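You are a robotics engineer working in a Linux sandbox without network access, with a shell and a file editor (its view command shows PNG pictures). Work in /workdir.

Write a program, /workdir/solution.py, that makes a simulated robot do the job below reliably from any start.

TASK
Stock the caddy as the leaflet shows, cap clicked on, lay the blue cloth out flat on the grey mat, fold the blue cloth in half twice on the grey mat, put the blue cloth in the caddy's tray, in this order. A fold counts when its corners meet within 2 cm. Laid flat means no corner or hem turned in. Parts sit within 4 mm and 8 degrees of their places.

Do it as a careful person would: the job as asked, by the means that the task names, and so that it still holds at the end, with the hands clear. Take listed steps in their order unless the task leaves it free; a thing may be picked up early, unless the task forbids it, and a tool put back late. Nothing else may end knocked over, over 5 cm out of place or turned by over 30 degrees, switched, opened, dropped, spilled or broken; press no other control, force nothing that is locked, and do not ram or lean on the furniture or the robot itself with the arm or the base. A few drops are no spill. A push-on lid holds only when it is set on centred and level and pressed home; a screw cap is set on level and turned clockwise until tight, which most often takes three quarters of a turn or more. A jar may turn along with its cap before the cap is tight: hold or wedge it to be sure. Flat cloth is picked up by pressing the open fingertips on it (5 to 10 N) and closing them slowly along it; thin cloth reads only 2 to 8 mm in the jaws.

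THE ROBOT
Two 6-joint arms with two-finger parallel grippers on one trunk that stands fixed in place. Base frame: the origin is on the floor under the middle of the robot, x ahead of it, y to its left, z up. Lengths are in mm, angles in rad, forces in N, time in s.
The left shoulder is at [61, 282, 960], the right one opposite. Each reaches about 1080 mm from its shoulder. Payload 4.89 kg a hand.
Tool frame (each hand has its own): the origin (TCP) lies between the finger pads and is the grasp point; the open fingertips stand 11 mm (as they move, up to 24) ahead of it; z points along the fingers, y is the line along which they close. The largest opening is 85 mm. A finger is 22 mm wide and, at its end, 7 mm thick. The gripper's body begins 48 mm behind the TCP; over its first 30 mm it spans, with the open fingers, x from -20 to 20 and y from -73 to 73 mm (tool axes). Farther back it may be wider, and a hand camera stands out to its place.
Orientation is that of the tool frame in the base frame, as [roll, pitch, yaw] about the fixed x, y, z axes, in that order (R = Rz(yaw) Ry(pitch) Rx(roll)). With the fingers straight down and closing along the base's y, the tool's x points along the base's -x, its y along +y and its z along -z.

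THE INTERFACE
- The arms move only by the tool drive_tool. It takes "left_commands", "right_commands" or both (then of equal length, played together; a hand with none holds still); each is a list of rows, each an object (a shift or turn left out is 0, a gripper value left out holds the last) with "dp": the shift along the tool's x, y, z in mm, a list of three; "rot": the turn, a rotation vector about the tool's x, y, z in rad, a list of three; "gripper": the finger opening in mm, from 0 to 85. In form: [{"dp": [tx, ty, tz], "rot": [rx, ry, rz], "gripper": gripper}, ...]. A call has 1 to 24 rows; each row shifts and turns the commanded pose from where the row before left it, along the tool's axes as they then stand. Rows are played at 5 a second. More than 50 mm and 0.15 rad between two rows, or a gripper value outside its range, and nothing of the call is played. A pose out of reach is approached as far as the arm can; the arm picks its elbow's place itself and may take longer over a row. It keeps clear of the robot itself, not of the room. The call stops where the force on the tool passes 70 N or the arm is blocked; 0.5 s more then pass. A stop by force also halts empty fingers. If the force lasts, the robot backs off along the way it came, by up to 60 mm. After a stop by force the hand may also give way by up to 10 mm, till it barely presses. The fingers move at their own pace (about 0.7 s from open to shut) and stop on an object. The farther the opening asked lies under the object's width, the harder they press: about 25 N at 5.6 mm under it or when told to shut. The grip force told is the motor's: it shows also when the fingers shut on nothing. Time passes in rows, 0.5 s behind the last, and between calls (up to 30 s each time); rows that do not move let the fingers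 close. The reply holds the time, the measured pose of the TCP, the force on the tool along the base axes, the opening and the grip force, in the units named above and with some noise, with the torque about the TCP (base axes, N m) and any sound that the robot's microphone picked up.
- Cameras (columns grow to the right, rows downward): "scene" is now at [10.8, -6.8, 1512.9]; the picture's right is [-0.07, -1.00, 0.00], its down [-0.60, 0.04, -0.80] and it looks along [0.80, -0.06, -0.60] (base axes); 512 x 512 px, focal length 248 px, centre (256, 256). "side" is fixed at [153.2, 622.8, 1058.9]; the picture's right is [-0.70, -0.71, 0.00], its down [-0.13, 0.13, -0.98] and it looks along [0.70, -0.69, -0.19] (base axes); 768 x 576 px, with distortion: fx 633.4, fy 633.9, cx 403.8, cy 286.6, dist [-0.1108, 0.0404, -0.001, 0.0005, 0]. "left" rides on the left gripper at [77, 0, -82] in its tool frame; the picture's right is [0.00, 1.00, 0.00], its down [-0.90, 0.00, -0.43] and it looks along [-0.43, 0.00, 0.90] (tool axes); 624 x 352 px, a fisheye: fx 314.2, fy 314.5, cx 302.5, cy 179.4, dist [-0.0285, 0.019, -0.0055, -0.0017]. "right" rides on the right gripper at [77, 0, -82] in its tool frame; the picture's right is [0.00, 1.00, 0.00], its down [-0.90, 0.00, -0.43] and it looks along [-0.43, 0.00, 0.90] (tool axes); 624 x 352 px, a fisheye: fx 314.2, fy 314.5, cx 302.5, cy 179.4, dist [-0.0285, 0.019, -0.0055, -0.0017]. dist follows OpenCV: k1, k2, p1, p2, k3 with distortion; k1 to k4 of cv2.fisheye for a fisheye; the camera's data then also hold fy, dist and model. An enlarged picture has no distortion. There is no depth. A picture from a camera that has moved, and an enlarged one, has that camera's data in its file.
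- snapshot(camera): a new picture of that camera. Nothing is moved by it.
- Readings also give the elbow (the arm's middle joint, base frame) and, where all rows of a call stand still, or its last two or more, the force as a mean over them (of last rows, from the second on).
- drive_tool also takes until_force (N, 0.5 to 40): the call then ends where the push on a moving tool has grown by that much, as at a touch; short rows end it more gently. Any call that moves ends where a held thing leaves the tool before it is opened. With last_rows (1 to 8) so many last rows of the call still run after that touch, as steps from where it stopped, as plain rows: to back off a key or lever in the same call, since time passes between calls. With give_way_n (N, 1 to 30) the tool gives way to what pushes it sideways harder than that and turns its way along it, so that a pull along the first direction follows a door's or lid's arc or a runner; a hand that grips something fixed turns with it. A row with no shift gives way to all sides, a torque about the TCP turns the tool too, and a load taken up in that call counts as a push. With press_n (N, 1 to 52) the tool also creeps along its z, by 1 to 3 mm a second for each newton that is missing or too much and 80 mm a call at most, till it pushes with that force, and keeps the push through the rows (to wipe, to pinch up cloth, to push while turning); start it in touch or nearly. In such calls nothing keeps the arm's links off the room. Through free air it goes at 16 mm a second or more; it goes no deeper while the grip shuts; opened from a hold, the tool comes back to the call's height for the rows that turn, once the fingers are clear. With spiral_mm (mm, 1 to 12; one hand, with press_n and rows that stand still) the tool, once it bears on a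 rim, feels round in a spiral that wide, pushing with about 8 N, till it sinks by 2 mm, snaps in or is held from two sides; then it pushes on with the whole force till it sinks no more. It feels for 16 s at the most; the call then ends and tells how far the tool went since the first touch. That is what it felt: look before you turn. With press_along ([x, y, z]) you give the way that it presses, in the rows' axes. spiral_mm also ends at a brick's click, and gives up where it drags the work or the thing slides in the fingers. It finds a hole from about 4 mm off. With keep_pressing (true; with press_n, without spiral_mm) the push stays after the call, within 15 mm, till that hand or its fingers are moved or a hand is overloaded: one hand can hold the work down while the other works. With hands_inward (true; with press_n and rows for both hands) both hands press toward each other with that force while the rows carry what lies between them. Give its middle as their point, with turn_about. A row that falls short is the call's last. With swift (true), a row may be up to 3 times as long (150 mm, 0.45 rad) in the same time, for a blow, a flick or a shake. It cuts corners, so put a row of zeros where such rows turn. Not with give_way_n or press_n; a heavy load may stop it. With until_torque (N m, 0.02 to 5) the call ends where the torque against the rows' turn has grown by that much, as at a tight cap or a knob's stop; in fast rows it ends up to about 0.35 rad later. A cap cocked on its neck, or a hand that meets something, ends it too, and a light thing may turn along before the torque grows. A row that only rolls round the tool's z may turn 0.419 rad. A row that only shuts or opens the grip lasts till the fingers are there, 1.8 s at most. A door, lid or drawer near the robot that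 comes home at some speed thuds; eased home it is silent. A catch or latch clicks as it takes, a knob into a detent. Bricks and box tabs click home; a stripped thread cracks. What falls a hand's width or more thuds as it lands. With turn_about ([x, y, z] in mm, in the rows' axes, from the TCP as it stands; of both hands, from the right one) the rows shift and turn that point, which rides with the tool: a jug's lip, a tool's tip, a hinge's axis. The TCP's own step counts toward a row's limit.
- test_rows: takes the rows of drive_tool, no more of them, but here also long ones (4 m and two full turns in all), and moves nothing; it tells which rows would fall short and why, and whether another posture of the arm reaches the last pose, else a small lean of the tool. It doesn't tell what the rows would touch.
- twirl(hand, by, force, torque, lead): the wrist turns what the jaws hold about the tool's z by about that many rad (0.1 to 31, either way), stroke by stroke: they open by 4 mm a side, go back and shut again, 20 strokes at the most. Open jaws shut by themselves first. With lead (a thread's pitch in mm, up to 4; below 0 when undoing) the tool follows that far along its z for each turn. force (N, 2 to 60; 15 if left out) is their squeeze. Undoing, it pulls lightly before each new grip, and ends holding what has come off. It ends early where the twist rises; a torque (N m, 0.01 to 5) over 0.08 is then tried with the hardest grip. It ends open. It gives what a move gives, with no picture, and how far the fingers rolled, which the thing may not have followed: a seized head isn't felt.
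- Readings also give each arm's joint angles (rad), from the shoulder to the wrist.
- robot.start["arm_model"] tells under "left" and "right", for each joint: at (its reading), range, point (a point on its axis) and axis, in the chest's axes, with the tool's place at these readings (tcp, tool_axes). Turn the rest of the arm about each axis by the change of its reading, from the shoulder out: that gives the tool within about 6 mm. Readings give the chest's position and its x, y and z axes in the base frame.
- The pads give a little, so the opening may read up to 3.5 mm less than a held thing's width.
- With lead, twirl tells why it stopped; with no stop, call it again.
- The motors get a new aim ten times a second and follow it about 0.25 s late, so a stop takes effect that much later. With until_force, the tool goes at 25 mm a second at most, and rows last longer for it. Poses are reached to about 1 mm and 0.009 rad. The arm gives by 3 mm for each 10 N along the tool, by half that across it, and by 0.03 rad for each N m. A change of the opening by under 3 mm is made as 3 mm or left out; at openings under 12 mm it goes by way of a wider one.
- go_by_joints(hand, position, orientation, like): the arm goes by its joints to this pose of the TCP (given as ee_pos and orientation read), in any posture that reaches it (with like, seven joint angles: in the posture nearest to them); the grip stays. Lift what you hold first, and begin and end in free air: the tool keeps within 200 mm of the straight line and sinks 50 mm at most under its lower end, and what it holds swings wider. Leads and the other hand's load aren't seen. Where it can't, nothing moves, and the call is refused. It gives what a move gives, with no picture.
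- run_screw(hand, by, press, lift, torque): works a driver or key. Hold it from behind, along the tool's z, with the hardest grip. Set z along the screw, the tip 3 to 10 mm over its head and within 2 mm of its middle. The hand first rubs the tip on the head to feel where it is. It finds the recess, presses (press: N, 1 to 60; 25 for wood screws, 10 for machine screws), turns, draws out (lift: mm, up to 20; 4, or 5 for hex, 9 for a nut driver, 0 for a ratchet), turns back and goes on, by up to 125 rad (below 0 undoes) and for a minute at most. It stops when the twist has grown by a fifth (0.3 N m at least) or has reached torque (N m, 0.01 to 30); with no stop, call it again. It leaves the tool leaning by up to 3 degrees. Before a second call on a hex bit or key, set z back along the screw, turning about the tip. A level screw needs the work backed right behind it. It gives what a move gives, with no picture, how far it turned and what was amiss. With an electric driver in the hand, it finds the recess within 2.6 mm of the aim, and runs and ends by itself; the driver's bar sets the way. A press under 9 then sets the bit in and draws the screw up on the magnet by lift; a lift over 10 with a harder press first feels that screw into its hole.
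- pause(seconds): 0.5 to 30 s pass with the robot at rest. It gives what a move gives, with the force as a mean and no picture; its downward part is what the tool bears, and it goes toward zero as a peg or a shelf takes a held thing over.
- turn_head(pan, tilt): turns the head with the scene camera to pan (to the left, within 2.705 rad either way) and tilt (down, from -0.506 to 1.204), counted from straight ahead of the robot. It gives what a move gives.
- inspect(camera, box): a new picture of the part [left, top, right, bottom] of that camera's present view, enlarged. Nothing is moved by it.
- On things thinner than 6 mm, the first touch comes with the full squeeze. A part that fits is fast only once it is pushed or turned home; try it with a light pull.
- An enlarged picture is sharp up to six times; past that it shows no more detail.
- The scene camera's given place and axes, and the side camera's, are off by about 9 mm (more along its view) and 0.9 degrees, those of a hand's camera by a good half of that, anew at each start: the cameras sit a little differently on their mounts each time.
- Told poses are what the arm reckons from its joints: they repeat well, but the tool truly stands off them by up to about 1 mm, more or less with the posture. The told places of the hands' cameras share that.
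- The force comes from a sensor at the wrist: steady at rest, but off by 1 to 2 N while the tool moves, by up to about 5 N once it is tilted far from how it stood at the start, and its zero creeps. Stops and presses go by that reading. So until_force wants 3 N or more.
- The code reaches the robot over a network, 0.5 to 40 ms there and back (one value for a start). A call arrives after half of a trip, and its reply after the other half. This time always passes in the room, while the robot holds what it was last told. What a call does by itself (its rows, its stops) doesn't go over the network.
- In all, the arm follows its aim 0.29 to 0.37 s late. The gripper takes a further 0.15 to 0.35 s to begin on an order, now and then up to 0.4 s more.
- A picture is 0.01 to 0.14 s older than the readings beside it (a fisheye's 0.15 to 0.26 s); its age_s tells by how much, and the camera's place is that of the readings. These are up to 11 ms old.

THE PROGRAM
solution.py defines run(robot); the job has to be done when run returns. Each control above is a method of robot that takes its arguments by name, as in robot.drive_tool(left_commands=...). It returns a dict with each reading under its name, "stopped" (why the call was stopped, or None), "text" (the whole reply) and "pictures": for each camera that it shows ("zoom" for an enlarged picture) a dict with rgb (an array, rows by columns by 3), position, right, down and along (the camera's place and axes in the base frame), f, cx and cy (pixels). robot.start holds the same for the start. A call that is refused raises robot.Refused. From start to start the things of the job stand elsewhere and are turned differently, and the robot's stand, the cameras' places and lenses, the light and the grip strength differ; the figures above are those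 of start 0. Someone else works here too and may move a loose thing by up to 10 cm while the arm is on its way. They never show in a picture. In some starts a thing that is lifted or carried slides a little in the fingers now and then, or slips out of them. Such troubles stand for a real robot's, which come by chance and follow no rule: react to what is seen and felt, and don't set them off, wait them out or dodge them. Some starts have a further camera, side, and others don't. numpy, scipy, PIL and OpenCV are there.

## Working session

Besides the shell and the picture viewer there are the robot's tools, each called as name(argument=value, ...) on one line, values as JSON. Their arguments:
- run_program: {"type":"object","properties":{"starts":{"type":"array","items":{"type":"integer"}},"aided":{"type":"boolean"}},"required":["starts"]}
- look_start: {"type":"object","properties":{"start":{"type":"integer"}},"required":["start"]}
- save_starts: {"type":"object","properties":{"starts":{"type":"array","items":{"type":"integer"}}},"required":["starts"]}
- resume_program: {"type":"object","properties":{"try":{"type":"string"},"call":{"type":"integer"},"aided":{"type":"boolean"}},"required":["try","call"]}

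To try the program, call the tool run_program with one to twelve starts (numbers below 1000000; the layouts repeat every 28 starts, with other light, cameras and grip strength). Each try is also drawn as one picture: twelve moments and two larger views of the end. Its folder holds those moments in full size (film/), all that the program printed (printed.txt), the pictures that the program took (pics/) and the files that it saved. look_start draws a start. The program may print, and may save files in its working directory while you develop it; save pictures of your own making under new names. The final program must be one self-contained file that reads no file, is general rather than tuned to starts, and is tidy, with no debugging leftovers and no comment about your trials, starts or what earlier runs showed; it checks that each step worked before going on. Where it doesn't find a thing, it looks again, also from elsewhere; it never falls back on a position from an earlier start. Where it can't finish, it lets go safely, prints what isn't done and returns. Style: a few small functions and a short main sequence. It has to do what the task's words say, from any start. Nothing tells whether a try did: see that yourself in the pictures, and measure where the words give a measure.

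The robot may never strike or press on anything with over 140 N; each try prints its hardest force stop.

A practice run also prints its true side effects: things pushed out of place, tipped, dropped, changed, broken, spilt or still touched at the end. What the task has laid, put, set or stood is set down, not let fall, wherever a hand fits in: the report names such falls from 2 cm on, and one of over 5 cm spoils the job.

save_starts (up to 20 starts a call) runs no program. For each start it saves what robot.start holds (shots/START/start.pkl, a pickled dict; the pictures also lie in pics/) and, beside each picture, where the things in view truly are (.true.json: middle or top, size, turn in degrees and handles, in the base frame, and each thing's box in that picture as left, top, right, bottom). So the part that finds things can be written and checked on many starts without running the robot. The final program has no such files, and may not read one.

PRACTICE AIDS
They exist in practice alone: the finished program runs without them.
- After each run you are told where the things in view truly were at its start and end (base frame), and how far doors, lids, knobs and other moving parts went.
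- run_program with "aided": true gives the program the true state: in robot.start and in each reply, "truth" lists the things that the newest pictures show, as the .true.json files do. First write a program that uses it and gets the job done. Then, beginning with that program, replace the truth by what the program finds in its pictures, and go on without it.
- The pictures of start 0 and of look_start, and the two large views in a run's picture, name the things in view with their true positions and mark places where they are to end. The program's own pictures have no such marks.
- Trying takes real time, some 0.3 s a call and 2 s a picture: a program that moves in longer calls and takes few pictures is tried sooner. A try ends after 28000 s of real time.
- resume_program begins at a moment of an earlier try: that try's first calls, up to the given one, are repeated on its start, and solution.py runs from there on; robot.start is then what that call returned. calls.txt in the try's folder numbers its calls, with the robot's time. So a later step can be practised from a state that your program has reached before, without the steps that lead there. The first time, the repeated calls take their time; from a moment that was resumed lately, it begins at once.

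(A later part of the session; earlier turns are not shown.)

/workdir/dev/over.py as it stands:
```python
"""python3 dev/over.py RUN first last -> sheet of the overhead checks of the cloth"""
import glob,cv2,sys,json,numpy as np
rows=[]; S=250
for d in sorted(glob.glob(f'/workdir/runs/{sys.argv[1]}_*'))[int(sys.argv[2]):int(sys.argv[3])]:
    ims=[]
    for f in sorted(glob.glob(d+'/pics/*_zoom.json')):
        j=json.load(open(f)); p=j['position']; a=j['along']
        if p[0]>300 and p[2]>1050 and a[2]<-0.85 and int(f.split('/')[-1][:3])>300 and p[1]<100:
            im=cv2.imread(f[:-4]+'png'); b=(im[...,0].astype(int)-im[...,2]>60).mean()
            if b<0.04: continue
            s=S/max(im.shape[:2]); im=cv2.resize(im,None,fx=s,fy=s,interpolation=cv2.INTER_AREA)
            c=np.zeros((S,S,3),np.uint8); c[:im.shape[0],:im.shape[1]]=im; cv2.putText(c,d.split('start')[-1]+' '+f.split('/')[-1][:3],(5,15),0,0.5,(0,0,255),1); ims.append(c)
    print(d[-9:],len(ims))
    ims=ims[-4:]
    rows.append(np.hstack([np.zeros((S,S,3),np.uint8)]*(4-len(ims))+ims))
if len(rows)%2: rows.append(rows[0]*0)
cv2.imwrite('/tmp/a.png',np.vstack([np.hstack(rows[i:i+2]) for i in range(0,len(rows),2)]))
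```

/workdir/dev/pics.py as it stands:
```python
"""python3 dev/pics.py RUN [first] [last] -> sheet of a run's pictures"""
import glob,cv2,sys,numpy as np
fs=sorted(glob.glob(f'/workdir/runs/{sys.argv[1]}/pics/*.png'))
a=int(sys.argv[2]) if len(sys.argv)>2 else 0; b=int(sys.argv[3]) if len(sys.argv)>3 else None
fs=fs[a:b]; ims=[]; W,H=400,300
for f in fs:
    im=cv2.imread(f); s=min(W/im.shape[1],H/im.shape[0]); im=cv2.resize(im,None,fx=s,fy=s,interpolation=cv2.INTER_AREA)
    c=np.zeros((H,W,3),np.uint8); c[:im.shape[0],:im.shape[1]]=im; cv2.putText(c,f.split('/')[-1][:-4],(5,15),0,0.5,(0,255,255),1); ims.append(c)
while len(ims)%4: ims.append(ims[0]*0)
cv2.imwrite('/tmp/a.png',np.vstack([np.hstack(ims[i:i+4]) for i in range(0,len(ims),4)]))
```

View /tmp/a.png

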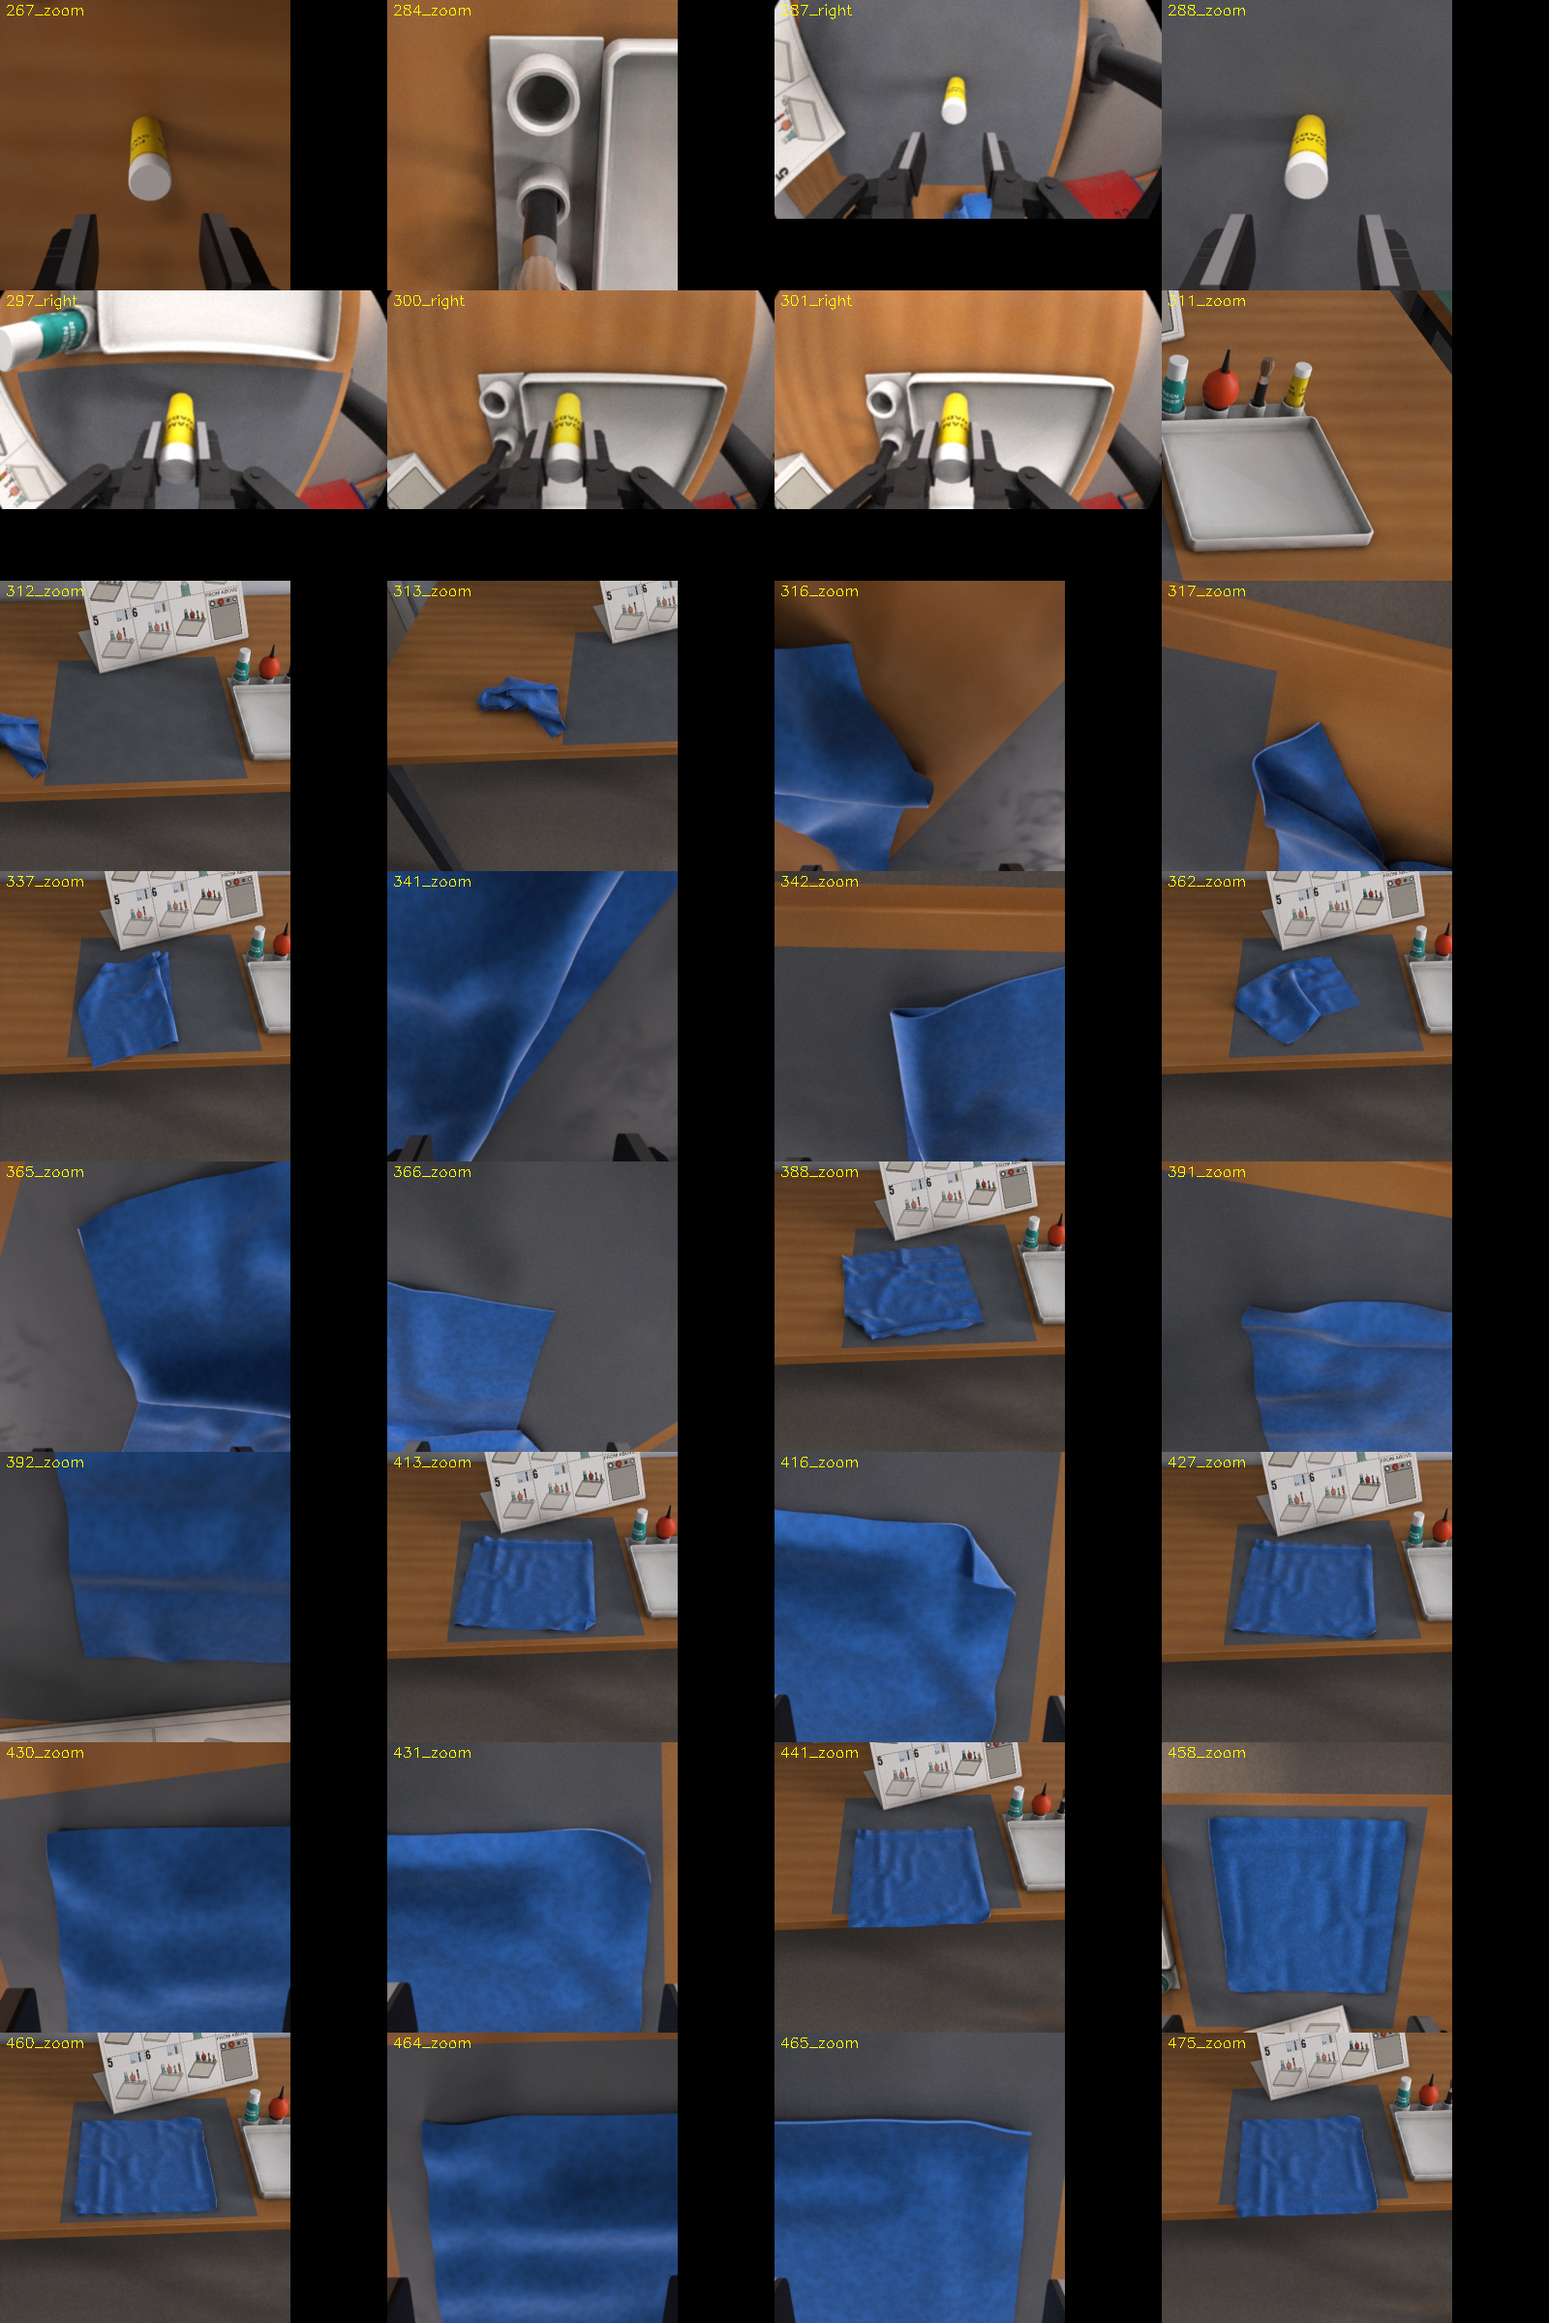

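```bash
cd /workdir; bash dev/final.sh; cp solution.py dev/sol112.py; rm -rf dev/old112; cp -r src dev/old112; diff dev/sol111.py solution.py
```

```text
1884 lines; longest 142
310c310,311
<     """The mat in the head's picture: the big dark grey square within the wooden top."""
---
>     """The mat in the head's picture: the big dark grey square within the wooden top, less what is
>     lighter or narrow beside it, such as the leaflet in shade."""
320a322,323
>     if grey.any():
>         grey = largest(opened(grey & (rgb[..., 1] < 1.5 * np.median(rgb[grey, 1])), 21))
```

run_program(starts=[49220,894422,907132,205713,294216,30835,317681,905179,845045,38407,681897,382940])

```text
start 49220: the program ran to its end; ended at 840 s after 423 calls; force stops 0; side effects: none; picture: runs/112_start49220/film.png
truly, at the start (base frame, mm): screen cleaner middle [972.0, 298.0, 786.0], turned -62.0 degrees; dust blower middle [905.0, 245.0, 796.0], turned -85.0 degrees; lens brush middle [935.0, 174.0, 787.0], turned -92.0 degrees; swab tube middle [859.0, 341.0, 781.0], turned -66.0 degrees; sprayer cap middle [835.0, 171.0, 753.0], turned -85.0 degrees; blue cloth middle [756.0, 256.0, 757.0], its own corners [[801.0, 354.0, 741.0], [755.0, 279.0, 741.0], [644.0, 172.0, 741.0], [820.0, 243.0, 741.0]], 21% lying open; grey mat top [825.0, -50.0, 740.0], turned -90.0 degrees; caddy's tray top [775.0, -372.0, 744.0], turned -90.0 degrees; screen care caddy middle [800.0, -372.0, 753.0], turned -90.0 degrees
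truly, at the end (base frame, mm): screen cleaner middle [909.0, -291.0, 790.0], turned -63.0 degrees; dust blower middle [910.0, -353.0, 800.0], turned -84.0 degrees; lens brush middle [908.0, -409.0, 791.0], turned -92.0 degrees; swab tube middle [909.0, -459.0, 785.0], turned -67.0 degrees; sprayer cap middle [909.0, -291.0, 829.0], turned -84.0 degrees; blue cloth middle [773.0, -373.0, 748.0], its own corners [[845.0, -304.0, 745.0], [843.0, -305.0, 754.0], [842.0, -298.0, 747.0], [840.0, -298.0, 746.0]], 25% lying open; grey mat top [825.0, -50.0, 740.0], turned -90.0 degrees; caddy's tray top [775.0, -372.0, 744.0], turned -90.0 degrees; screen care caddy middle [800.0, -372.0, 753.0], turned -90.0 degrees

start 894422: the program ran to its end; ended at 878 s after 459 calls; force stops 0; side effects: none; picture: runs/112_start894422/film.png
truly, at the start (base frame, mm): screen cleaner middle [859.0, 222.0, 786.0], turned -96.0 degrees; dust blower middle [921.0, 229.0, 796.0], turned -101.0 degrees; lens brush middle [947.0, 171.0, 787.0], turned -90.0 degrees; swab tube middle [908.0, 359.0, 781.0], turned -111.0 degrees; sprayer cap middle [907.0, 167.0, 753.0], turned -87.0 degrees; blue cloth middle [756.0, 256.0, 757.0], its own corners [[801.0, 354.0, 741.0], [755.0, 279.0, 741.0], [644.0, 172.0, 741.0], [820.0, 243.0, 741.0]], 21% lying open; grey mat top [825.0, -50.0, 740.0], turned -90.0 degrees; caddy's tray top [775.0, -372.0, 744.0], turned -90.0 degrees; screen care caddy middle [800.0, -372.0, 753.0], turned -90.0 degrees
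truly, at the end (base frame, mm): screen cleaner middle [908.0, -290.0, 790.0], turned -96.0 degrees; dust blower middle [908.0, -353.0, 800.0], turned -105.0 degrees; lens brush middle [909.0, -408.0, 791.0], turned -77.0 degrees; swab tube middle [909.0, -459.0, 785.0], turned -102.0 degrees; sprayer cap middle [908.0, -290.0, 829.0], turned -86.0 degrees; blue cloth middle [771.0, -374.0, 748.0], its own corners [[845.0, -310.0, 745.0], [831.0, -303.0, 755.0], [843.0, -303.0, 747.0], [843.0, -303.0, 746.0]], 25% lying open; grey mat top [825.0, -50.0, 740.0], turned -90.0 degrees; caddy's tray top [775.0, -372.0, 744.0], turned -90.0 degrees; screen care caddy middle [800.0, -372.0, 753.0], turned -90.0 degrees

start 907132: the program ran to its end; ended at 828 s after 436 calls; force stops 0; side effects: none; picture: runs/112_start907132/film.png
truly, at the start (base frame, mm): screen cleaner middle [837.0, 293.0, 786.0], turned -98.0 degrees; dust blower middle [898.0, 281.0, 796.0], turned -104.0 degrees; lens brush middle [944.0, 192.0, 787.0], turned -86.0 degrees; swab tube middle [871.0, 369.0, 781.0], turned -53.0 degrees; sprayer cap middle [862.0, 179.0, 753.0], turned -121.0 degrees; blue cloth middle [756.0, 256.0, 757.0], its own corners [[801.0, 354.0, 741.0], [755.0, 279.0, 741.0], [644.0, 172.0, 741.0], [820.0, 243.0, 741.0]], 21% lying open; grey mat top [825.0, -50.0, 740.0], turned -90.0 degrees; caddy's tray top [775.0, -372.0, 744.0], turned -90.0 degrees; screen care caddy middle [800.0, -372.0, 753.0], turned -90.0 degrees
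truly, at the end (base frame, mm): screen cleaner middle [908.0, -289.0, 790.0], turned -97.0 degrees; dust blower middle [909.0, -353.0, 800.0], turned -104.0 degrees; lens brush middle [908.0, -408.0, 791.0], turned -86.0 degrees; swab tube middle [908.0, -459.0, 785.0], turned -53.0 degrees; sprayer cap middle [908.0, -289.0, 829.0], turned -121.0 degrees; blue cloth middle [774.0, -372.0, 748.0], its own corners [[849.0, -308.0, 745.0], [846.0, -305.0, 755.0], [847.0, -301.0, 749.0], [845.0, -301.0, 747.0]], 26% lying open; grey mat top [825.0, -50.0, 740.0], turned -90.0 degrees; caddy's tray top [775.0, -372.0, 744.0], turned -90.0 degrees; screen care caddy middle [800.0, -372.0, 753.0], turned -90.0 degrees

start 205713: the program ran to its end; ended at 916 s after 469 calls; force stops 0; side effects: none; picture: runs/112_start205713/film.png
truly, at the start (base frame, mm): screen cleaner middle [905.0, 289.0, 786.0], turned -92.0 degrees; dust blower middle [1005.0, 171.0, 796.0], turned -91.0 degrees; lens brush middle [828.0, 180.0, 787.0], turned -81.0 degrees; swab tube middle [854.0, 394.0, 781.0], turned -104.0 degrees; sprayer cap middle [943.0, 205.0, 753.0], turned -68.0 degrees; blue cloth middle [756.0, 256.0, 757.0], its own corners [[801.0, 354.0, 741.0], [755.0, 279.0, 741.0], [644.0, 172.0, 741.0], [820.0, 243.0, 741.0]], 21% lying open; grey mat top [825.0, -50.0, 740.0], turned -90.0 degrees; caddy's tray top [775.0, -372.0, 744.0], turned -90.0 degrees; screen care caddy middle [800.0, -372.0, 753.0], turned -90.0 degrees
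truly, at the end (base frame, mm): screen cleaner middle [908.0, -290.0, 790.0], turned -89.0 degrees; dust blower middle [909.0, -353.0, 800.0], turned -91.0 degrees; lens brush middle [908.0, -409.0, 791.0], turned -81.0 degrees; swab tube middle [908.0, -458.0, 785.0], turned -101.0 degrees; sprayer cap middle [908.0, -290.0, 829.0], turned -68.0 degrees; blue cloth middle [771.0, -370.0, 748.0], its own corners [[845.0, -298.0, 749.0], [837.0, -296.0, 748.0], [839.0, -295.0, 746.0], [837.0, -303.0, 745.0]], 26% lying open; grey mat top [825.0, -50.0, 740.0], turned -90.0 degrees; caddy's tray top [775.0, -372.0, 744.0], turned -90.0 degrees; screen care caddy middle [800.0, -372.0, 753.0], turned -90.0 degrees

start 294216: the program ran to its end; ended at 806 s after 422 calls; force stops 0; side effects: none; picture: runs/112_start294216/film.png
truly, at the start (base frame, mm): screen cleaner middle [811.0, 163.0, 786.0], turned -76.0 degrees; dust blower middle [876.0, 276.0, 796.0], turned -93.0 degrees; lens brush middle [917.0, 212.0, 787.0], turned -68.0 degrees; swab tube middle [969.0, 244.0, 781.0], turned -89.0 degrees; sprayer cap middle [874.0, 203.0, 753.0], turned -75.0 degrees; blue cloth middle [756.0, 256.0, 757.0], its own corners [[801.0, 354.0, 741.0], [755.0, 279.0, 741.0], [644.0, 172.0, 741.0], [820.0, 243.0, 741.0]], 21% lying open; grey mat top [825.0, -50.0, 740.0], turned -90.0 degrees; caddy's tray top [775.0, -372.0, 744.0], turned -90.0 degrees; screen care caddy middle [800.0, -372.0, 753.0], turned -90.0 degrees
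truly, at the end (base frame, mm): screen cleaner middle [908.0, -291.0, 790.0], turned -76.0 degrees; dust blower middle [908.0, -353.0, 800.0], turned -93.0 degrees; lens brush middle [908.0, -409.0, 791.0], turned -69.0 degrees; swab tube middle [908.0, -460.0, 785.0], turned -89.0 degrees; sprayer cap middle [908.0, -291.0, 829.0], turned -75.0 degrees; blue cloth middle [773.0, -372.0, 748.0], its own corners [[845.0, -305.0, 745.0], [843.0, -304.0, 756.0], [843.0, -299.0, 747.0], [839.0, -298.0, 748.0]], 25% lying open; grey mat top [825.0, -50.0, 740.0], turned -90.0 degrees; caddy's tray top [775.0, -372.0, 744.0], turned -90.0 degrees; screen care caddy middle [800.0, -372.0, 753.0], turned -90.0 degrees

start 30835: the program ran to its end; ended at 851 s after 437 calls; force stops 0; side effects: none; picture: runs/112_start30835/film.png
truly, at the start (base frame, mm): screen cleaner middle [868.0, 356.0, 786.0], turned -71.0 degrees; dust blower middle [886.0, 280.0, 796.0], turned -78.0 degrees; lens brush middle [824.0, 203.0, 787.0], turned -101.0 degrees; swab tube middle [1014.0, 339.0, 781.0], turned -62.0 degrees; sprayer cap middle [878.0, 191.0, 753.0], turned -72.0 degrees; blue cloth middle [756.0, 256.0, 757.0], its own corners [[801.0, 354.0, 741.0], [755.0, 279.0, 741.0], [644.0, 172.0, 741.0], [820.0, 243.0, 741.0]], 21% lying open; grey mat top [825.0, -50.0, 740.0], turned -90.0 degrees; caddy's tray top [775.0, -372.0, 744.0], turned -90.0 degrees
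truly, at the end (base frame, mm): screen cleaner middle [907.0, -291.0, 790.0], turned -72.0 degrees; dust blower middle [907.0, -353.0, 800.0], turned -78.0 degrees; lens brush middle [907.0, -408.0, 791.0], turned -101.0 degrees; swab tube middle [907.0, -458.0, 785.0], turned -62.0 degrees; sprayer cap middle [907.0, -291.0, 829.0], turned -75.0 degrees; blue cloth middle [773.0, -376.0, 748.0], its own corners [[844.0, -308.0, 745.0], [844.0, -307.0, 753.0], [846.0, -305.0, 749.0], [840.0, -303.0, 747.0]], 26% lying open; grey mat top [825.0, -50.0, 740.0], turned -90.0 degrees; caddy's tray top [774.0, -372.0, 744.0], turned -90.0 degrees; screen care caddy middle [799.0, -372.0, 753.0], turned -90.0 degrees

start 317681: the program ran to its end; ended at 970 s after 493 calls; force stops 0; side effects: none; picture: runs/112_start317681/film.png
truly, at the start (base frame, mm): screen cleaner middle [865.0, 265.0, 786.0], turned -121.0 degrees; dust blower middle [964.0, 250.0, 796.0], turned -74.0 degrees; lens brush middle [921.0, 162.0, 787.0], turned -79.0 degrees; swab tube middle [950.0, 346.0, 781.0], turned -96.0 degrees; sprayer cap middle [880.0, 183.0, 753.0], turned -98.0 degrees; blue cloth middle [756.0, 256.0, 757.0], its own corners [[801.0, 354.0, 741.0], [755.0, 279.0, 741.0], [644.0, 172.0, 741.0], [820.0, 243.0, 741.0]], 21% lying open; grey mat top [825.0, -50.0, 740.0], turned -90.0 degrees; caddy's tray top [775.0, -372.0, 744.0], turned -90.0 degrees; screen care caddy middle [800.0, -372.0, 753.0], turned -90.0 degrees
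truly, at the end (base frame, mm): screen cleaner middle [908.0, -291.0, 790.0], turned -122.0 degrees; dust blower middle [909.0, -354.0, 800.0], turned -75.0 degrees; lens brush middle [909.0, -409.0, 791.0], turned -79.0 degrees; swab tube middle [909.0, -458.0, 785.0], turned -97.0 degrees; sprayer cap middle [908.0, -291.0, 829.0], turned -98.0 degrees; blue cloth middle [775.0, -377.0, 749.0], its own corners [[843.0, -303.0, 745.0], [845.0, -305.0, 746.0], [848.0, -308.0, 745.0], [820.0, -334.0, 745.0]], 27% lying open; grey mat top [825.0, -50.0, 740.0], turned -90.0 degrees; caddy's tray top [775.0, -372.0, 744.0], turned -90.0 degrees; screen care caddy middle [800.0, -372.0, 753.0], turned -90.0 degrees

start 905179: the program ran to its end; ended at 833 s after 439 calls; force stops 0; side effects: none; picture: runs/112_start905179/film.png
truly, at the start (base frame, mm): screen cleaner middle [908.0, 287.0, 786.0], turned -112.0 degrees; dust blower middle [1001.0, 167.0, 796.0], turned -100.0 degrees; lens brush middle [924.0, 210.0, 787.0], turned -84.0 degrees; swab tube middle [981.0, 360.0, 781.0], turned -69.0 degrees; sprayer cap middle [836.0, 222.0, 753.0], turned -82.0 degrees; blue cloth middle [756.0, 256.0, 757.0], its own corners [[801.0, 354.0, 741.0], [755.0, 279.0, 741.0], [644.0, 172.0, 741.0], [820.0, 243.0, 741.0]], 21% lying open; grey mat top [825.0, -50.0, 740.0], turned -90.0 degrees; caddy's tray top [775.0, -372.0, 744.0], turned -90.0 degrees; screen care caddy middle [800.0, -372.0, 753.0], turned -90.0 degrees
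truly, at the end (base frame, mm): screen cleaner middle [906.0, -291.0, 790.0], turned -111.0 degrees; dust blower middle [907.0, -352.0, 800.0], turned -99.0 degrees; lens brush middle [907.0, -410.0, 791.0], turned -84.0 degrees; swab tube middle [907.0, -460.0, 785.0], turned -69.0 degrees; sprayer cap middle [906.0, -291.0, 829.0], turned -82.0 degrees; blue cloth middle [774.0, -378.0, 748.0], its own corners [[845.0, -312.0, 745.0], [844.0, -308.0, 755.0], [844.0, -305.0, 748.0], [838.0, -302.0, 747.0]], 26% lying open; grey mat top [825.0, -50.0, 740.0], turned -90.0 degrees; caddy's tray top [773.0, -373.0, 744.0], turned -90.0 degrees; screen care caddy middle [798.0, -373.0, 753.0], turned -90.0 degrees

start 845045: the program ran to its end; ended at 801 s after 425 calls; force stops 0; side effects: none; picture: runs/112_start845045/film.png
truly, at the start (base frame, mm): screen cleaner middle [871.0, 349.0, 786.0], turned -117.0 degrees; dust blower middle [857.0, 277.0, 796.0], turned -107.0 degrees; lens brush middle [900.0, 216.0, 787.0], turned -90.0 degrees; swab tube middle [1006.0, 361.0, 781.0], turned -85.0 degrees; sprayer cap middle [865.0, 166.0, 753.0], turned -99.0 degrees; blue cloth middle [756.0, 256.0, 757.0], its own corners [[801.0, 354.0, 741.0], [755.0, 279.0, 741.0], [644.0, 172.0, 741.0], [820.0, 243.0, 741.0]], 21% lying open; grey mat top [825.0, -50.0, 740.0], turned -90.0 degrees; caddy's tray top [775.0, -372.0, 744.0], turned -90.0 degrees; screen care caddy middle [800.0, -372.0, 753.0], turned -90.0 degrees
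truly, at the end (base frame, mm): screen cleaner middle [906.0, -292.0, 790.0], turned -119.0 degrees; dust blower middle [908.0, -353.0, 800.0], turned -108.0 degrees; lens brush middle [906.0, -409.0, 791.0], turned -90.0 degrees; swab tube middle [906.0, -459.0, 785.0], turned -84.0 degrees; sprayer cap middle [906.0, -292.0, 829.0], turned -115.0 degrees; blue cloth middle [773.0, -374.0, 748.0], its own corners [[849.0, -308.0, 745.0], [844.0, -305.0, 753.0], [846.0, -301.0, 751.0], [842.0, -302.0, 747.0]], 26% lying open; grey mat top [825.0, -50.0, 740.0], turned -90.0 degrees; caddy's tray top [773.0, -373.0, 744.0], turned -90.0 degrees; screen care caddy middle [798.0, -373.0, 753.0], turned -90.0 degrees

start 38407: the program ran to its end; ended at 1016 s after 527 calls; force stops 0; side effects: none; picture: runs/112_start38407/film.png
truly, at the start (base frame, mm): screen cleaner middle [900.0, 293.0, 786.0], turned -76.0 degrees; dust blower middle [890.0, 230.0, 796.0], turned -88.0 degrees; lens brush middle [943.0, 202.0, 787.0], turned -98.0 degrees; swab tube middle [1033.0, 336.0, 781.0], turned -85.0 degrees; sprayer cap middle [810.0, 174.0, 753.0], turned -78.0 degrees; blue cloth middle [756.0, 256.0, 757.0], its own corners [[801.0, 354.0, 741.0], [755.0, 279.0, 741.0], [644.0, 172.0, 741.0], [820.0, 243.0, 741.0]], 21% lying open; grey mat top [825.0, -50.0, 740.0], turned -90.0 degrees; caddy's tray top [775.0, -372.0, 744.0], turned -90.0 degrees
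truly, at the end (base frame, mm): screen cleaner middle [910.0, -291.0, 790.0], turned -81.0 degrees; dust blower middle [909.0, -353.0, 800.0], turned 5.0 degrees; lens brush middle [910.0, -409.0, 791.0], turned -98.0 degrees; swab tube middle [909.0, -459.0, 785.0], turned -84.0 degrees; sprayer cap middle [910.0, -291.0, 829.0], turned -78.0 degrees; blue cloth middle [774.0, -379.0, 748.0], its own corners [[841.0, -303.0, 749.0], [845.0, -307.0, 751.0], [849.0, -309.0, 754.0], [844.0, -312.0, 749.0]], 26% lying open; grey mat top [825.0, -50.0, 740.0], turned -90.0 degrees; caddy's tray top [775.0, -372.0, 744.0], turned -90.0 degrees; screen care caddy middle [800.0, -372.0, 753.0], turned -90.0 degrees

start 681897: the program ran to its end; ended at 829 s after 435 calls; force stops 0; side effects: none; picture: runs/112_start681897/film.png
truly, at the start (base frame, mm): screen cleaner middle [916.0, 299.0, 786.0], turned -79.0 degrees; dust blower middle [863.0, 237.0, 796.0], turned -76.0 degrees; lens brush middle [950.0, 206.0, 787.0], turned -115.0 degrees; swab tube middle [980.0, 343.0, 781.0], turned -63.0 degrees; sprayer cap middle [819.0, 174.0, 753.0], turned -65.0 degrees; blue cloth middle [756.0, 256.0, 757.0], its own corners [[801.0, 354.0, 741.0], [755.0, 279.0, 741.0], [644.0, 172.0, 741.0], [820.0, 243.0, 741.0]], 21% lying open; grey mat top [825.0, -50.0, 740.0], turned -90.0 degrees; caddy's tray top [775.0, -372.0, 744.0], turned -90.0 degrees; screen care caddy middle [800.0, -372.0, 753.0], turned -90.0 degrees
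truly, at the end (base frame, mm): screen cleaner middle [908.0, -290.0, 790.0], turned -79.0 degrees; dust blower middle [910.0, -352.0, 800.0], turned -76.0 degrees; lens brush middle [908.0, -408.0, 791.0], turned -115.0 degrees; swab tube middle [909.0, -458.0, 785.0], turned -63.0 degrees; sprayer cap middle [908.0, -290.0, 829.0], turned -64.0 degrees; blue cloth middle [775.0, -377.0, 748.0], its own corners [[847.0, -310.0, 745.0], [844.0, -307.0, 753.0], [843.0, -302.0, 751.0], [842.0, -304.0, 745.0]], 26% lying open; grey mat top [825.0, -50.0, 740.0], turned -90.0 degrees; caddy's tray top [775.0, -372.0, 744.0], turned -90.0 degrees; screen care caddy middle [800.0, -372.0, 753.0], turned -90.0 degrees

start 382940: the program ran to its end; ended at 828 s after 429 calls; force stops 0; side effects: none; picture: runs/112_start382940/film.png
truly, at the start (base frame, mm): screen cleaner middle [1013.0, 310.0, 786.0], turned -97.0 degrees; dust blower middle [940.0, 214.0, 796.0], turned -97.0 degrees; lens brush middle [869.0, 226.0, 787.0], turned -82.0 degrees; swab tube middle [901.0, 284.0, 781.0], turned -70.0 degrees; sprayer cap middle [840.0, 173.0, 753.0], turned -73.0 degrees; blue cloth middle [756.0, 256.0, 757.0], its own corners [[801.0, 354.0, 741.0], [755.0, 279.0, 741.0], [644.0, 172.0, 741.0], [820.0, 243.0, 741.0]], 21% lying open; grey mat top [825.0, -50.0, 740.0], turned -90.0 degrees; caddy's tray top [775.0, -372.0, 744.0], turned -90.0 degrees; screen care caddy middle [800.0, -372.0, 753.0], turned -90.0 degrees
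truly, at the end (base frame, mm): screen cleaner middle [907.0, -290.0, 790.0], turned -98.0 degrees; dust blower middle [908.0, -353.0, 800.0], turned -99.0 degrees; lens brush middle [908.0, -409.0, 791.0], turned -83.0 degrees; swab tube middle [908.0, -457.0, 785.0], turned -71.0 degrees; sprayer cap middle [907.0, -290.0, 829.0], turned -74.0 degrees; blue cloth middle [771.0, -370.0, 748.0], its own corners [[844.0, -306.0, 745.0], [836.0, -297.0, 755.0], [841.0, -296.0, 746.0], [841.0, -298.0, 745.0]], 26% lying open; grey mat top [825.0, -50.0, 740.0], turned -90.0 degrees; caddy's tray top [775.0, -372.0, 744.0], turned -90.0 degrees; screen care caddy middle [800.0, -372.0, 753.0], turned -90.0 degrees
```

```bash
cd /workdir; python3 dev/pics.py 112_start317681 -36; cat src/77_edge.py; sed -n '/^def deviation/,/^$/p' src/*.py
```

```text
# ---------------------------------------------------------------- gripping the cloth at the table's edge

OVERHANG = 21.0                                 # of a side that is to be gripped, past the table's edge
INSET = 18.0                                    # of the fingers from a hem's ends
TILT = 1.25                                     # of the fingers from the vertical


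def slide(rig, room, pinches, opening, start, end, swing):
    """Presses the fingertips on the cloth and slides it, so that a point goes from a start to an end, turning it."""
    views = hover(rig, room, pinches)
    there = views and all(cloth_along(views[hand], pinch.p, heading(pinch.yaw), 12).min() > 0.9 for hand, pinch in pinches.items())
    if there and touch_down(rig, room, pinches, opening, 4):
        poses = {hand: rig.pose(hand) for hand in pinches}
        turns = [(t, turn(UP * swing * t)) for t in np.linspace(0, 1, 4 + int(6 * abs(swing)))[1:]]
        rig.follow(*({hand: Pose(start + t * (end - start) + R @ (pose.p - start), R @ pose.R) for hand, pose in poses.items()}
                     for t, R in turns), step=16, press_n=4)
        room.cloth = end + turn(UP * swing) @ (room.cloth - start)
    lift_off(rig, room, list(pinches))


def slide_to_edge(rig, room, quad, layers):
    """Slides the cloth till its near side hangs a little over the table's edge. A single layer can only be pulled."""
    ahead, left = axes_of(quad)
    near, far, angle = quad[1:3].mean(0), quad[::3].mean(0), angle_of(ahead)
    if layers == 1:
        angle = angle_of(quad[1] - quad[2]) - np.pi / 2
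        depths = np.where(past_edge(room, quad[1:3]) < -OVERHANG - 6, 200, 46)
        pinches = {hand: Pinch(corner + depth * ahead - 35 * SIDE[hand] * left, OUTWARD[hand] + angle)
                   for hand, corner, depth in zip(HANDS, quad[1:3], depths)}
    elif layers == 2:
        depth = max(46, 20 - past_edge(room, near))
        pinches = {"left": Pinch(near + depth * ahead, angle, 0.25 * ahead), "right": Pinch(far - 40 * ahead, angle + 2.37)}
    else:
        near, pinches = near - 4 * ahead, {"right": Pinch(near + 70 * ahead, angle)}
    end = placed(room.mat, (0, 15 if layers < 4 else -50, 0))
    end = end - heading(room.edge.angle) * (past_edge(room, end) + OVERHANG)
    slide(rig, room, pinches, 85 * (layers == 4), near, end, wrap(room.edge.angle - angle))


def hem_poses(tips, ahead, tilt, lean, opening=0):
    """The hands' poses with their jaws across the cloth's edge, the fingers swung ahead by a tilt and inward by a lean.
    The rear fingertips stand as far ahead with any opening."""
    axes = {hand: tipped(facing_down(OUTWARD[hand] + angle_of(ahead), lean), tilt, ahead) for hand in tips}
    return {hand: Pose(tips[hand] + opening / 2 * np.cos(tilt) * ahead - tip_ahead(opening) * R[:, 2], R) for hand, R in axes.items()}


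def work_jaws(rig, tips, ahead, tilt, lean, openings):
    """Takes the jaws through openings while the rear fingertips keep their places."""
    poses = [hem_poses(tips, ahead, tilt, lean, opening) for opening in openings]
    rig.drive({hand: [{**row_between(a[hand], b[hand]), "gripper": float(opening)}
                      for a, b, opening in zip(poses, poses[1:], openings[1:])] + [{}] * 4 for hand in tips})


def grip_hem(rig, tips, ahead, lean, layers):
    """Takes the overhanging layers by their faces, with one finger of each hand under them; tells whether all hold."""
    at = hem_poses(tips, ahead, TILT, lean, 68)
    before = {hand: Pose(pose.p - 28 * ahead, pose.R) for hand, pose in at.items()}
    above = {hand: raised(pose, 140) for hand, pose in before.items()}
    if rig.follow(above, before, grip=68, exact=True) and rig.follow(at, step=12, exact=True):
        work_jaws(rig, tips, ahead, TILT, lean, (68, 56, 44, 32, 20, 8, 0))
        trace("pinch", {hand: (rig.width(hand), rig.squeeze(hand)) for hand in tips})
        if all(0.5 + 0.55 * layers < rig.width(hand) < 2.4 + layers for hand in tips):
            return True
        work_jaws(rig, tips, ahead, TILT, lean, (0, 20, 44, 68))
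    rig.follow(before, above)
    return False


def take_at_edge(rig, room, layers, lean=0.0):
    """Slides the cloth over the table's edge and grips it there: next to its corners, or a packet in the middle.
    Returns the cloth's corners and the fingertips' places, or None."""
    for least, most in [(12, 30), (12, 33)] + [(10, 42)] * (2 + layers):
        outline = see_cloth(rig, room)
        quad, strays = quad_of(outline, room.edge.angle)
        overhang = -past_edge(room, quad[1:3] if layers < 4 else quad[1:3].mean(0))
        trace("pinch overhang", past_edge(room, quad), sides_of(quad))
        if not 0.76 < layers * area_of(outline) / CLOTH_SIDE ** 2 < 1.3:
            break
        if overhang.min() < least or overhang.max() > most or not on_mat(room, quad[::3]):
            slide_to_edge(rig, room, quad, layers)
            continue
        ahead, left = axes_of(quad)
        insets = INSET + 1.4 * np.maximum(strays - 16, 0) * (layers == 1)
        points = {"left": quad[1] - insets[1] * left, "right": quad[2] + insets[2] * left}
        points = points if layers < 4 else {"right": quad[1:3].mean(0)}
        tips = {hand: p - (past_edge(room, p) + 4.5) * ahead + 3 * UP for hand, p in points.items()}
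        if grip_hem(rig, tips, ahead, lean, layers):
            return quad, tips
    return None


def peeled(tips, ahead, height):
    """The way on which a gripped side is lifted till the cloth hangs from it."""
    return [({hand: tip + height * (0.5 * (1 - np.cos(t * np.pi / 2)) * ahead + t * UP) for hand, tip in tips.items()}, ahead, TILT * (1 - t))
            for t in np.linspace(0, 1, 7)[1:]]


def lay_hem(rig, room, way, lean=0.0):
    """Carries a gripped side along a way (of fingertips' places, headings and tilts) and lets it fall flat at its end;
    tells whether it was held that far."""
    hands = list(way[0][0])
    if not (rig.follow(*(hem_poses(*stop, lean) for stop in way), step=14) and holds_cloth(rig, *hands)):
        give_up(rig, room, hands)
        return False
    work_jaws(rig, *way[-1], lean, (0, 12, 24, 36, 48)[:3 + len(hands)])
    lift_off(rig, room, hands)
    return True
def deviation(rig, room, layers):
    """How far, seen from above, the cloth is at each corner from the rectangle that so many layers make; and those corners."""
    rest(rig, "left")
    rig.move("right", *rig.over("right", camera_over("right", room.cloth, 530 - 35 * layers, [0.0]), room.level + 250), grip=85)
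    rig.drive({"right": [{}]})
    outline = cloth_outline(rig.look("right", at=grid(room.cloth, 200, 200)), room.cloth, 200)
    if outline is None:
        return np.full(4, np.inf), None
    quad, strays = quad_of(outline, room.edge.angle)
    trace("gaps", layers, area_of(outline) * layers / CLOTH_SIDE ** 2, sides_of(quad), strays)
    sides = [CLOTH_SIDE / (2 if layers == 4 else 1), CLOTH_SIDE / min(layers, 2)] * 2
    return np.maximum(0.7 * abs(sides_of(quad) - sides), strays), quad
```

View /tmp/a.png

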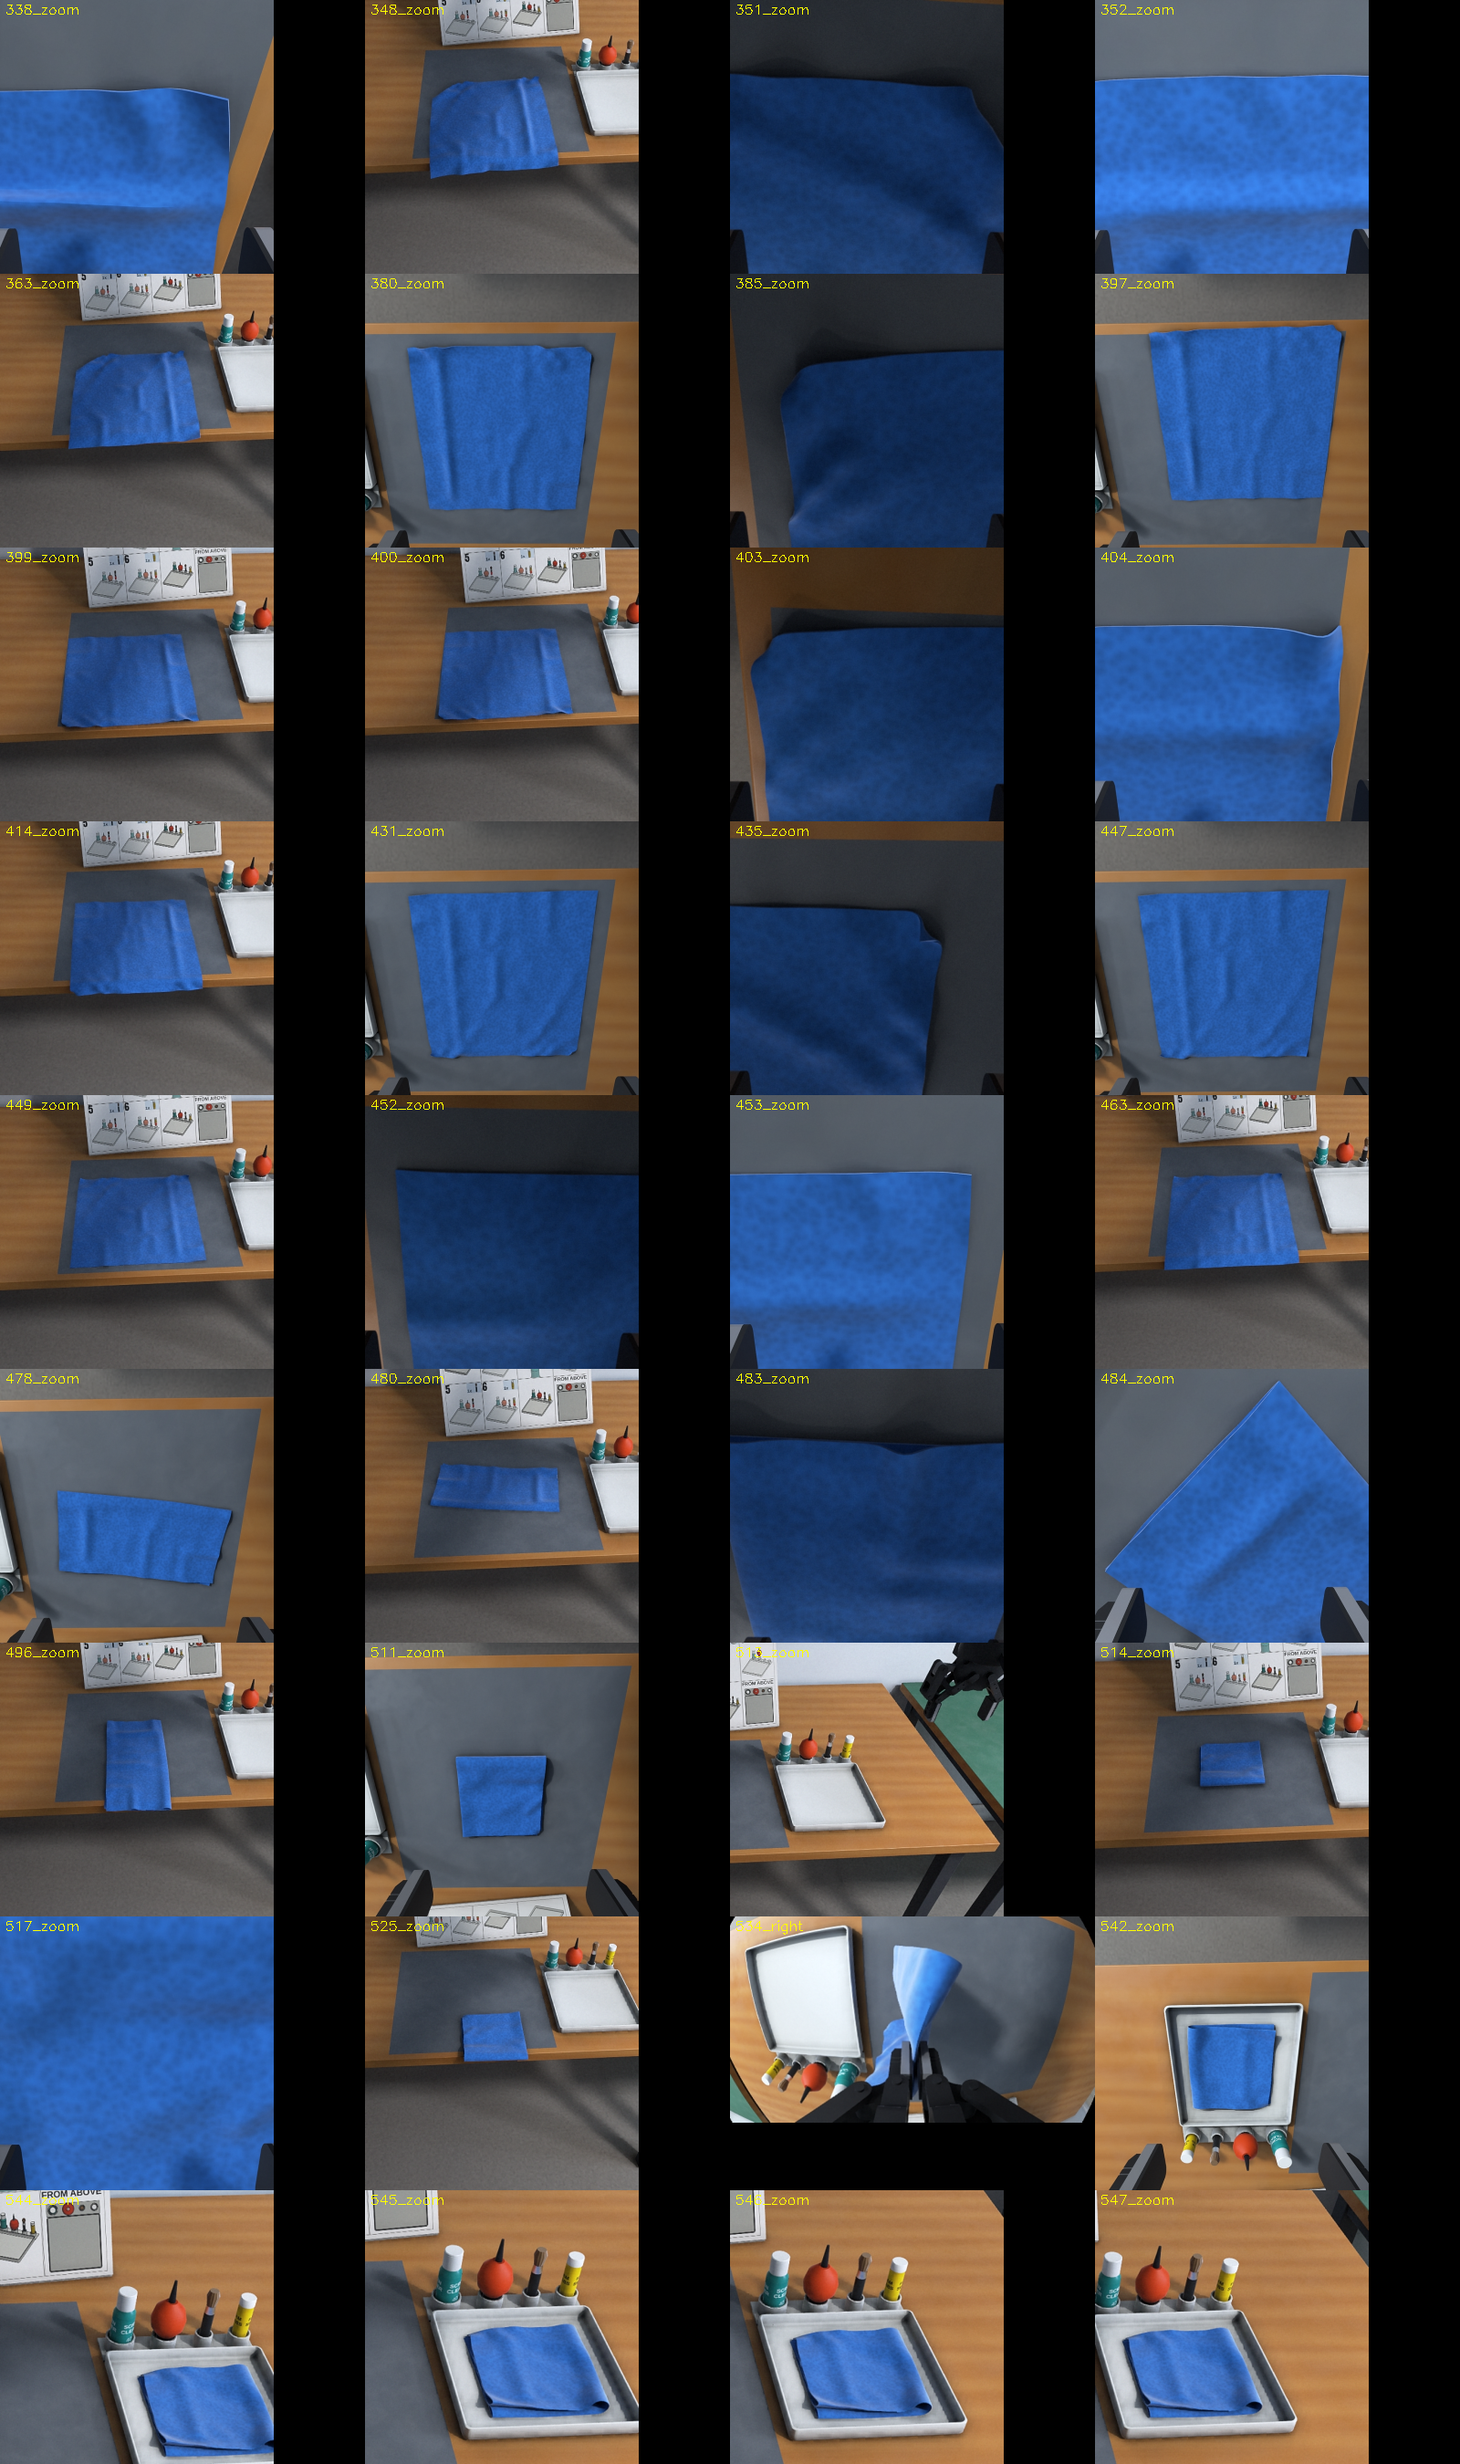

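```bash
cd /workdir; python3 dev/over.py 112 0 12; cat runs/112_*/printed.txt
```

```text
art205713 4
art294216 4
tart30835 4
art317681 7
art382940 4
tart38407 7
tart49220 4
art681897 4
art845045 4
art894422 4
art905179 4
art907132 4
```

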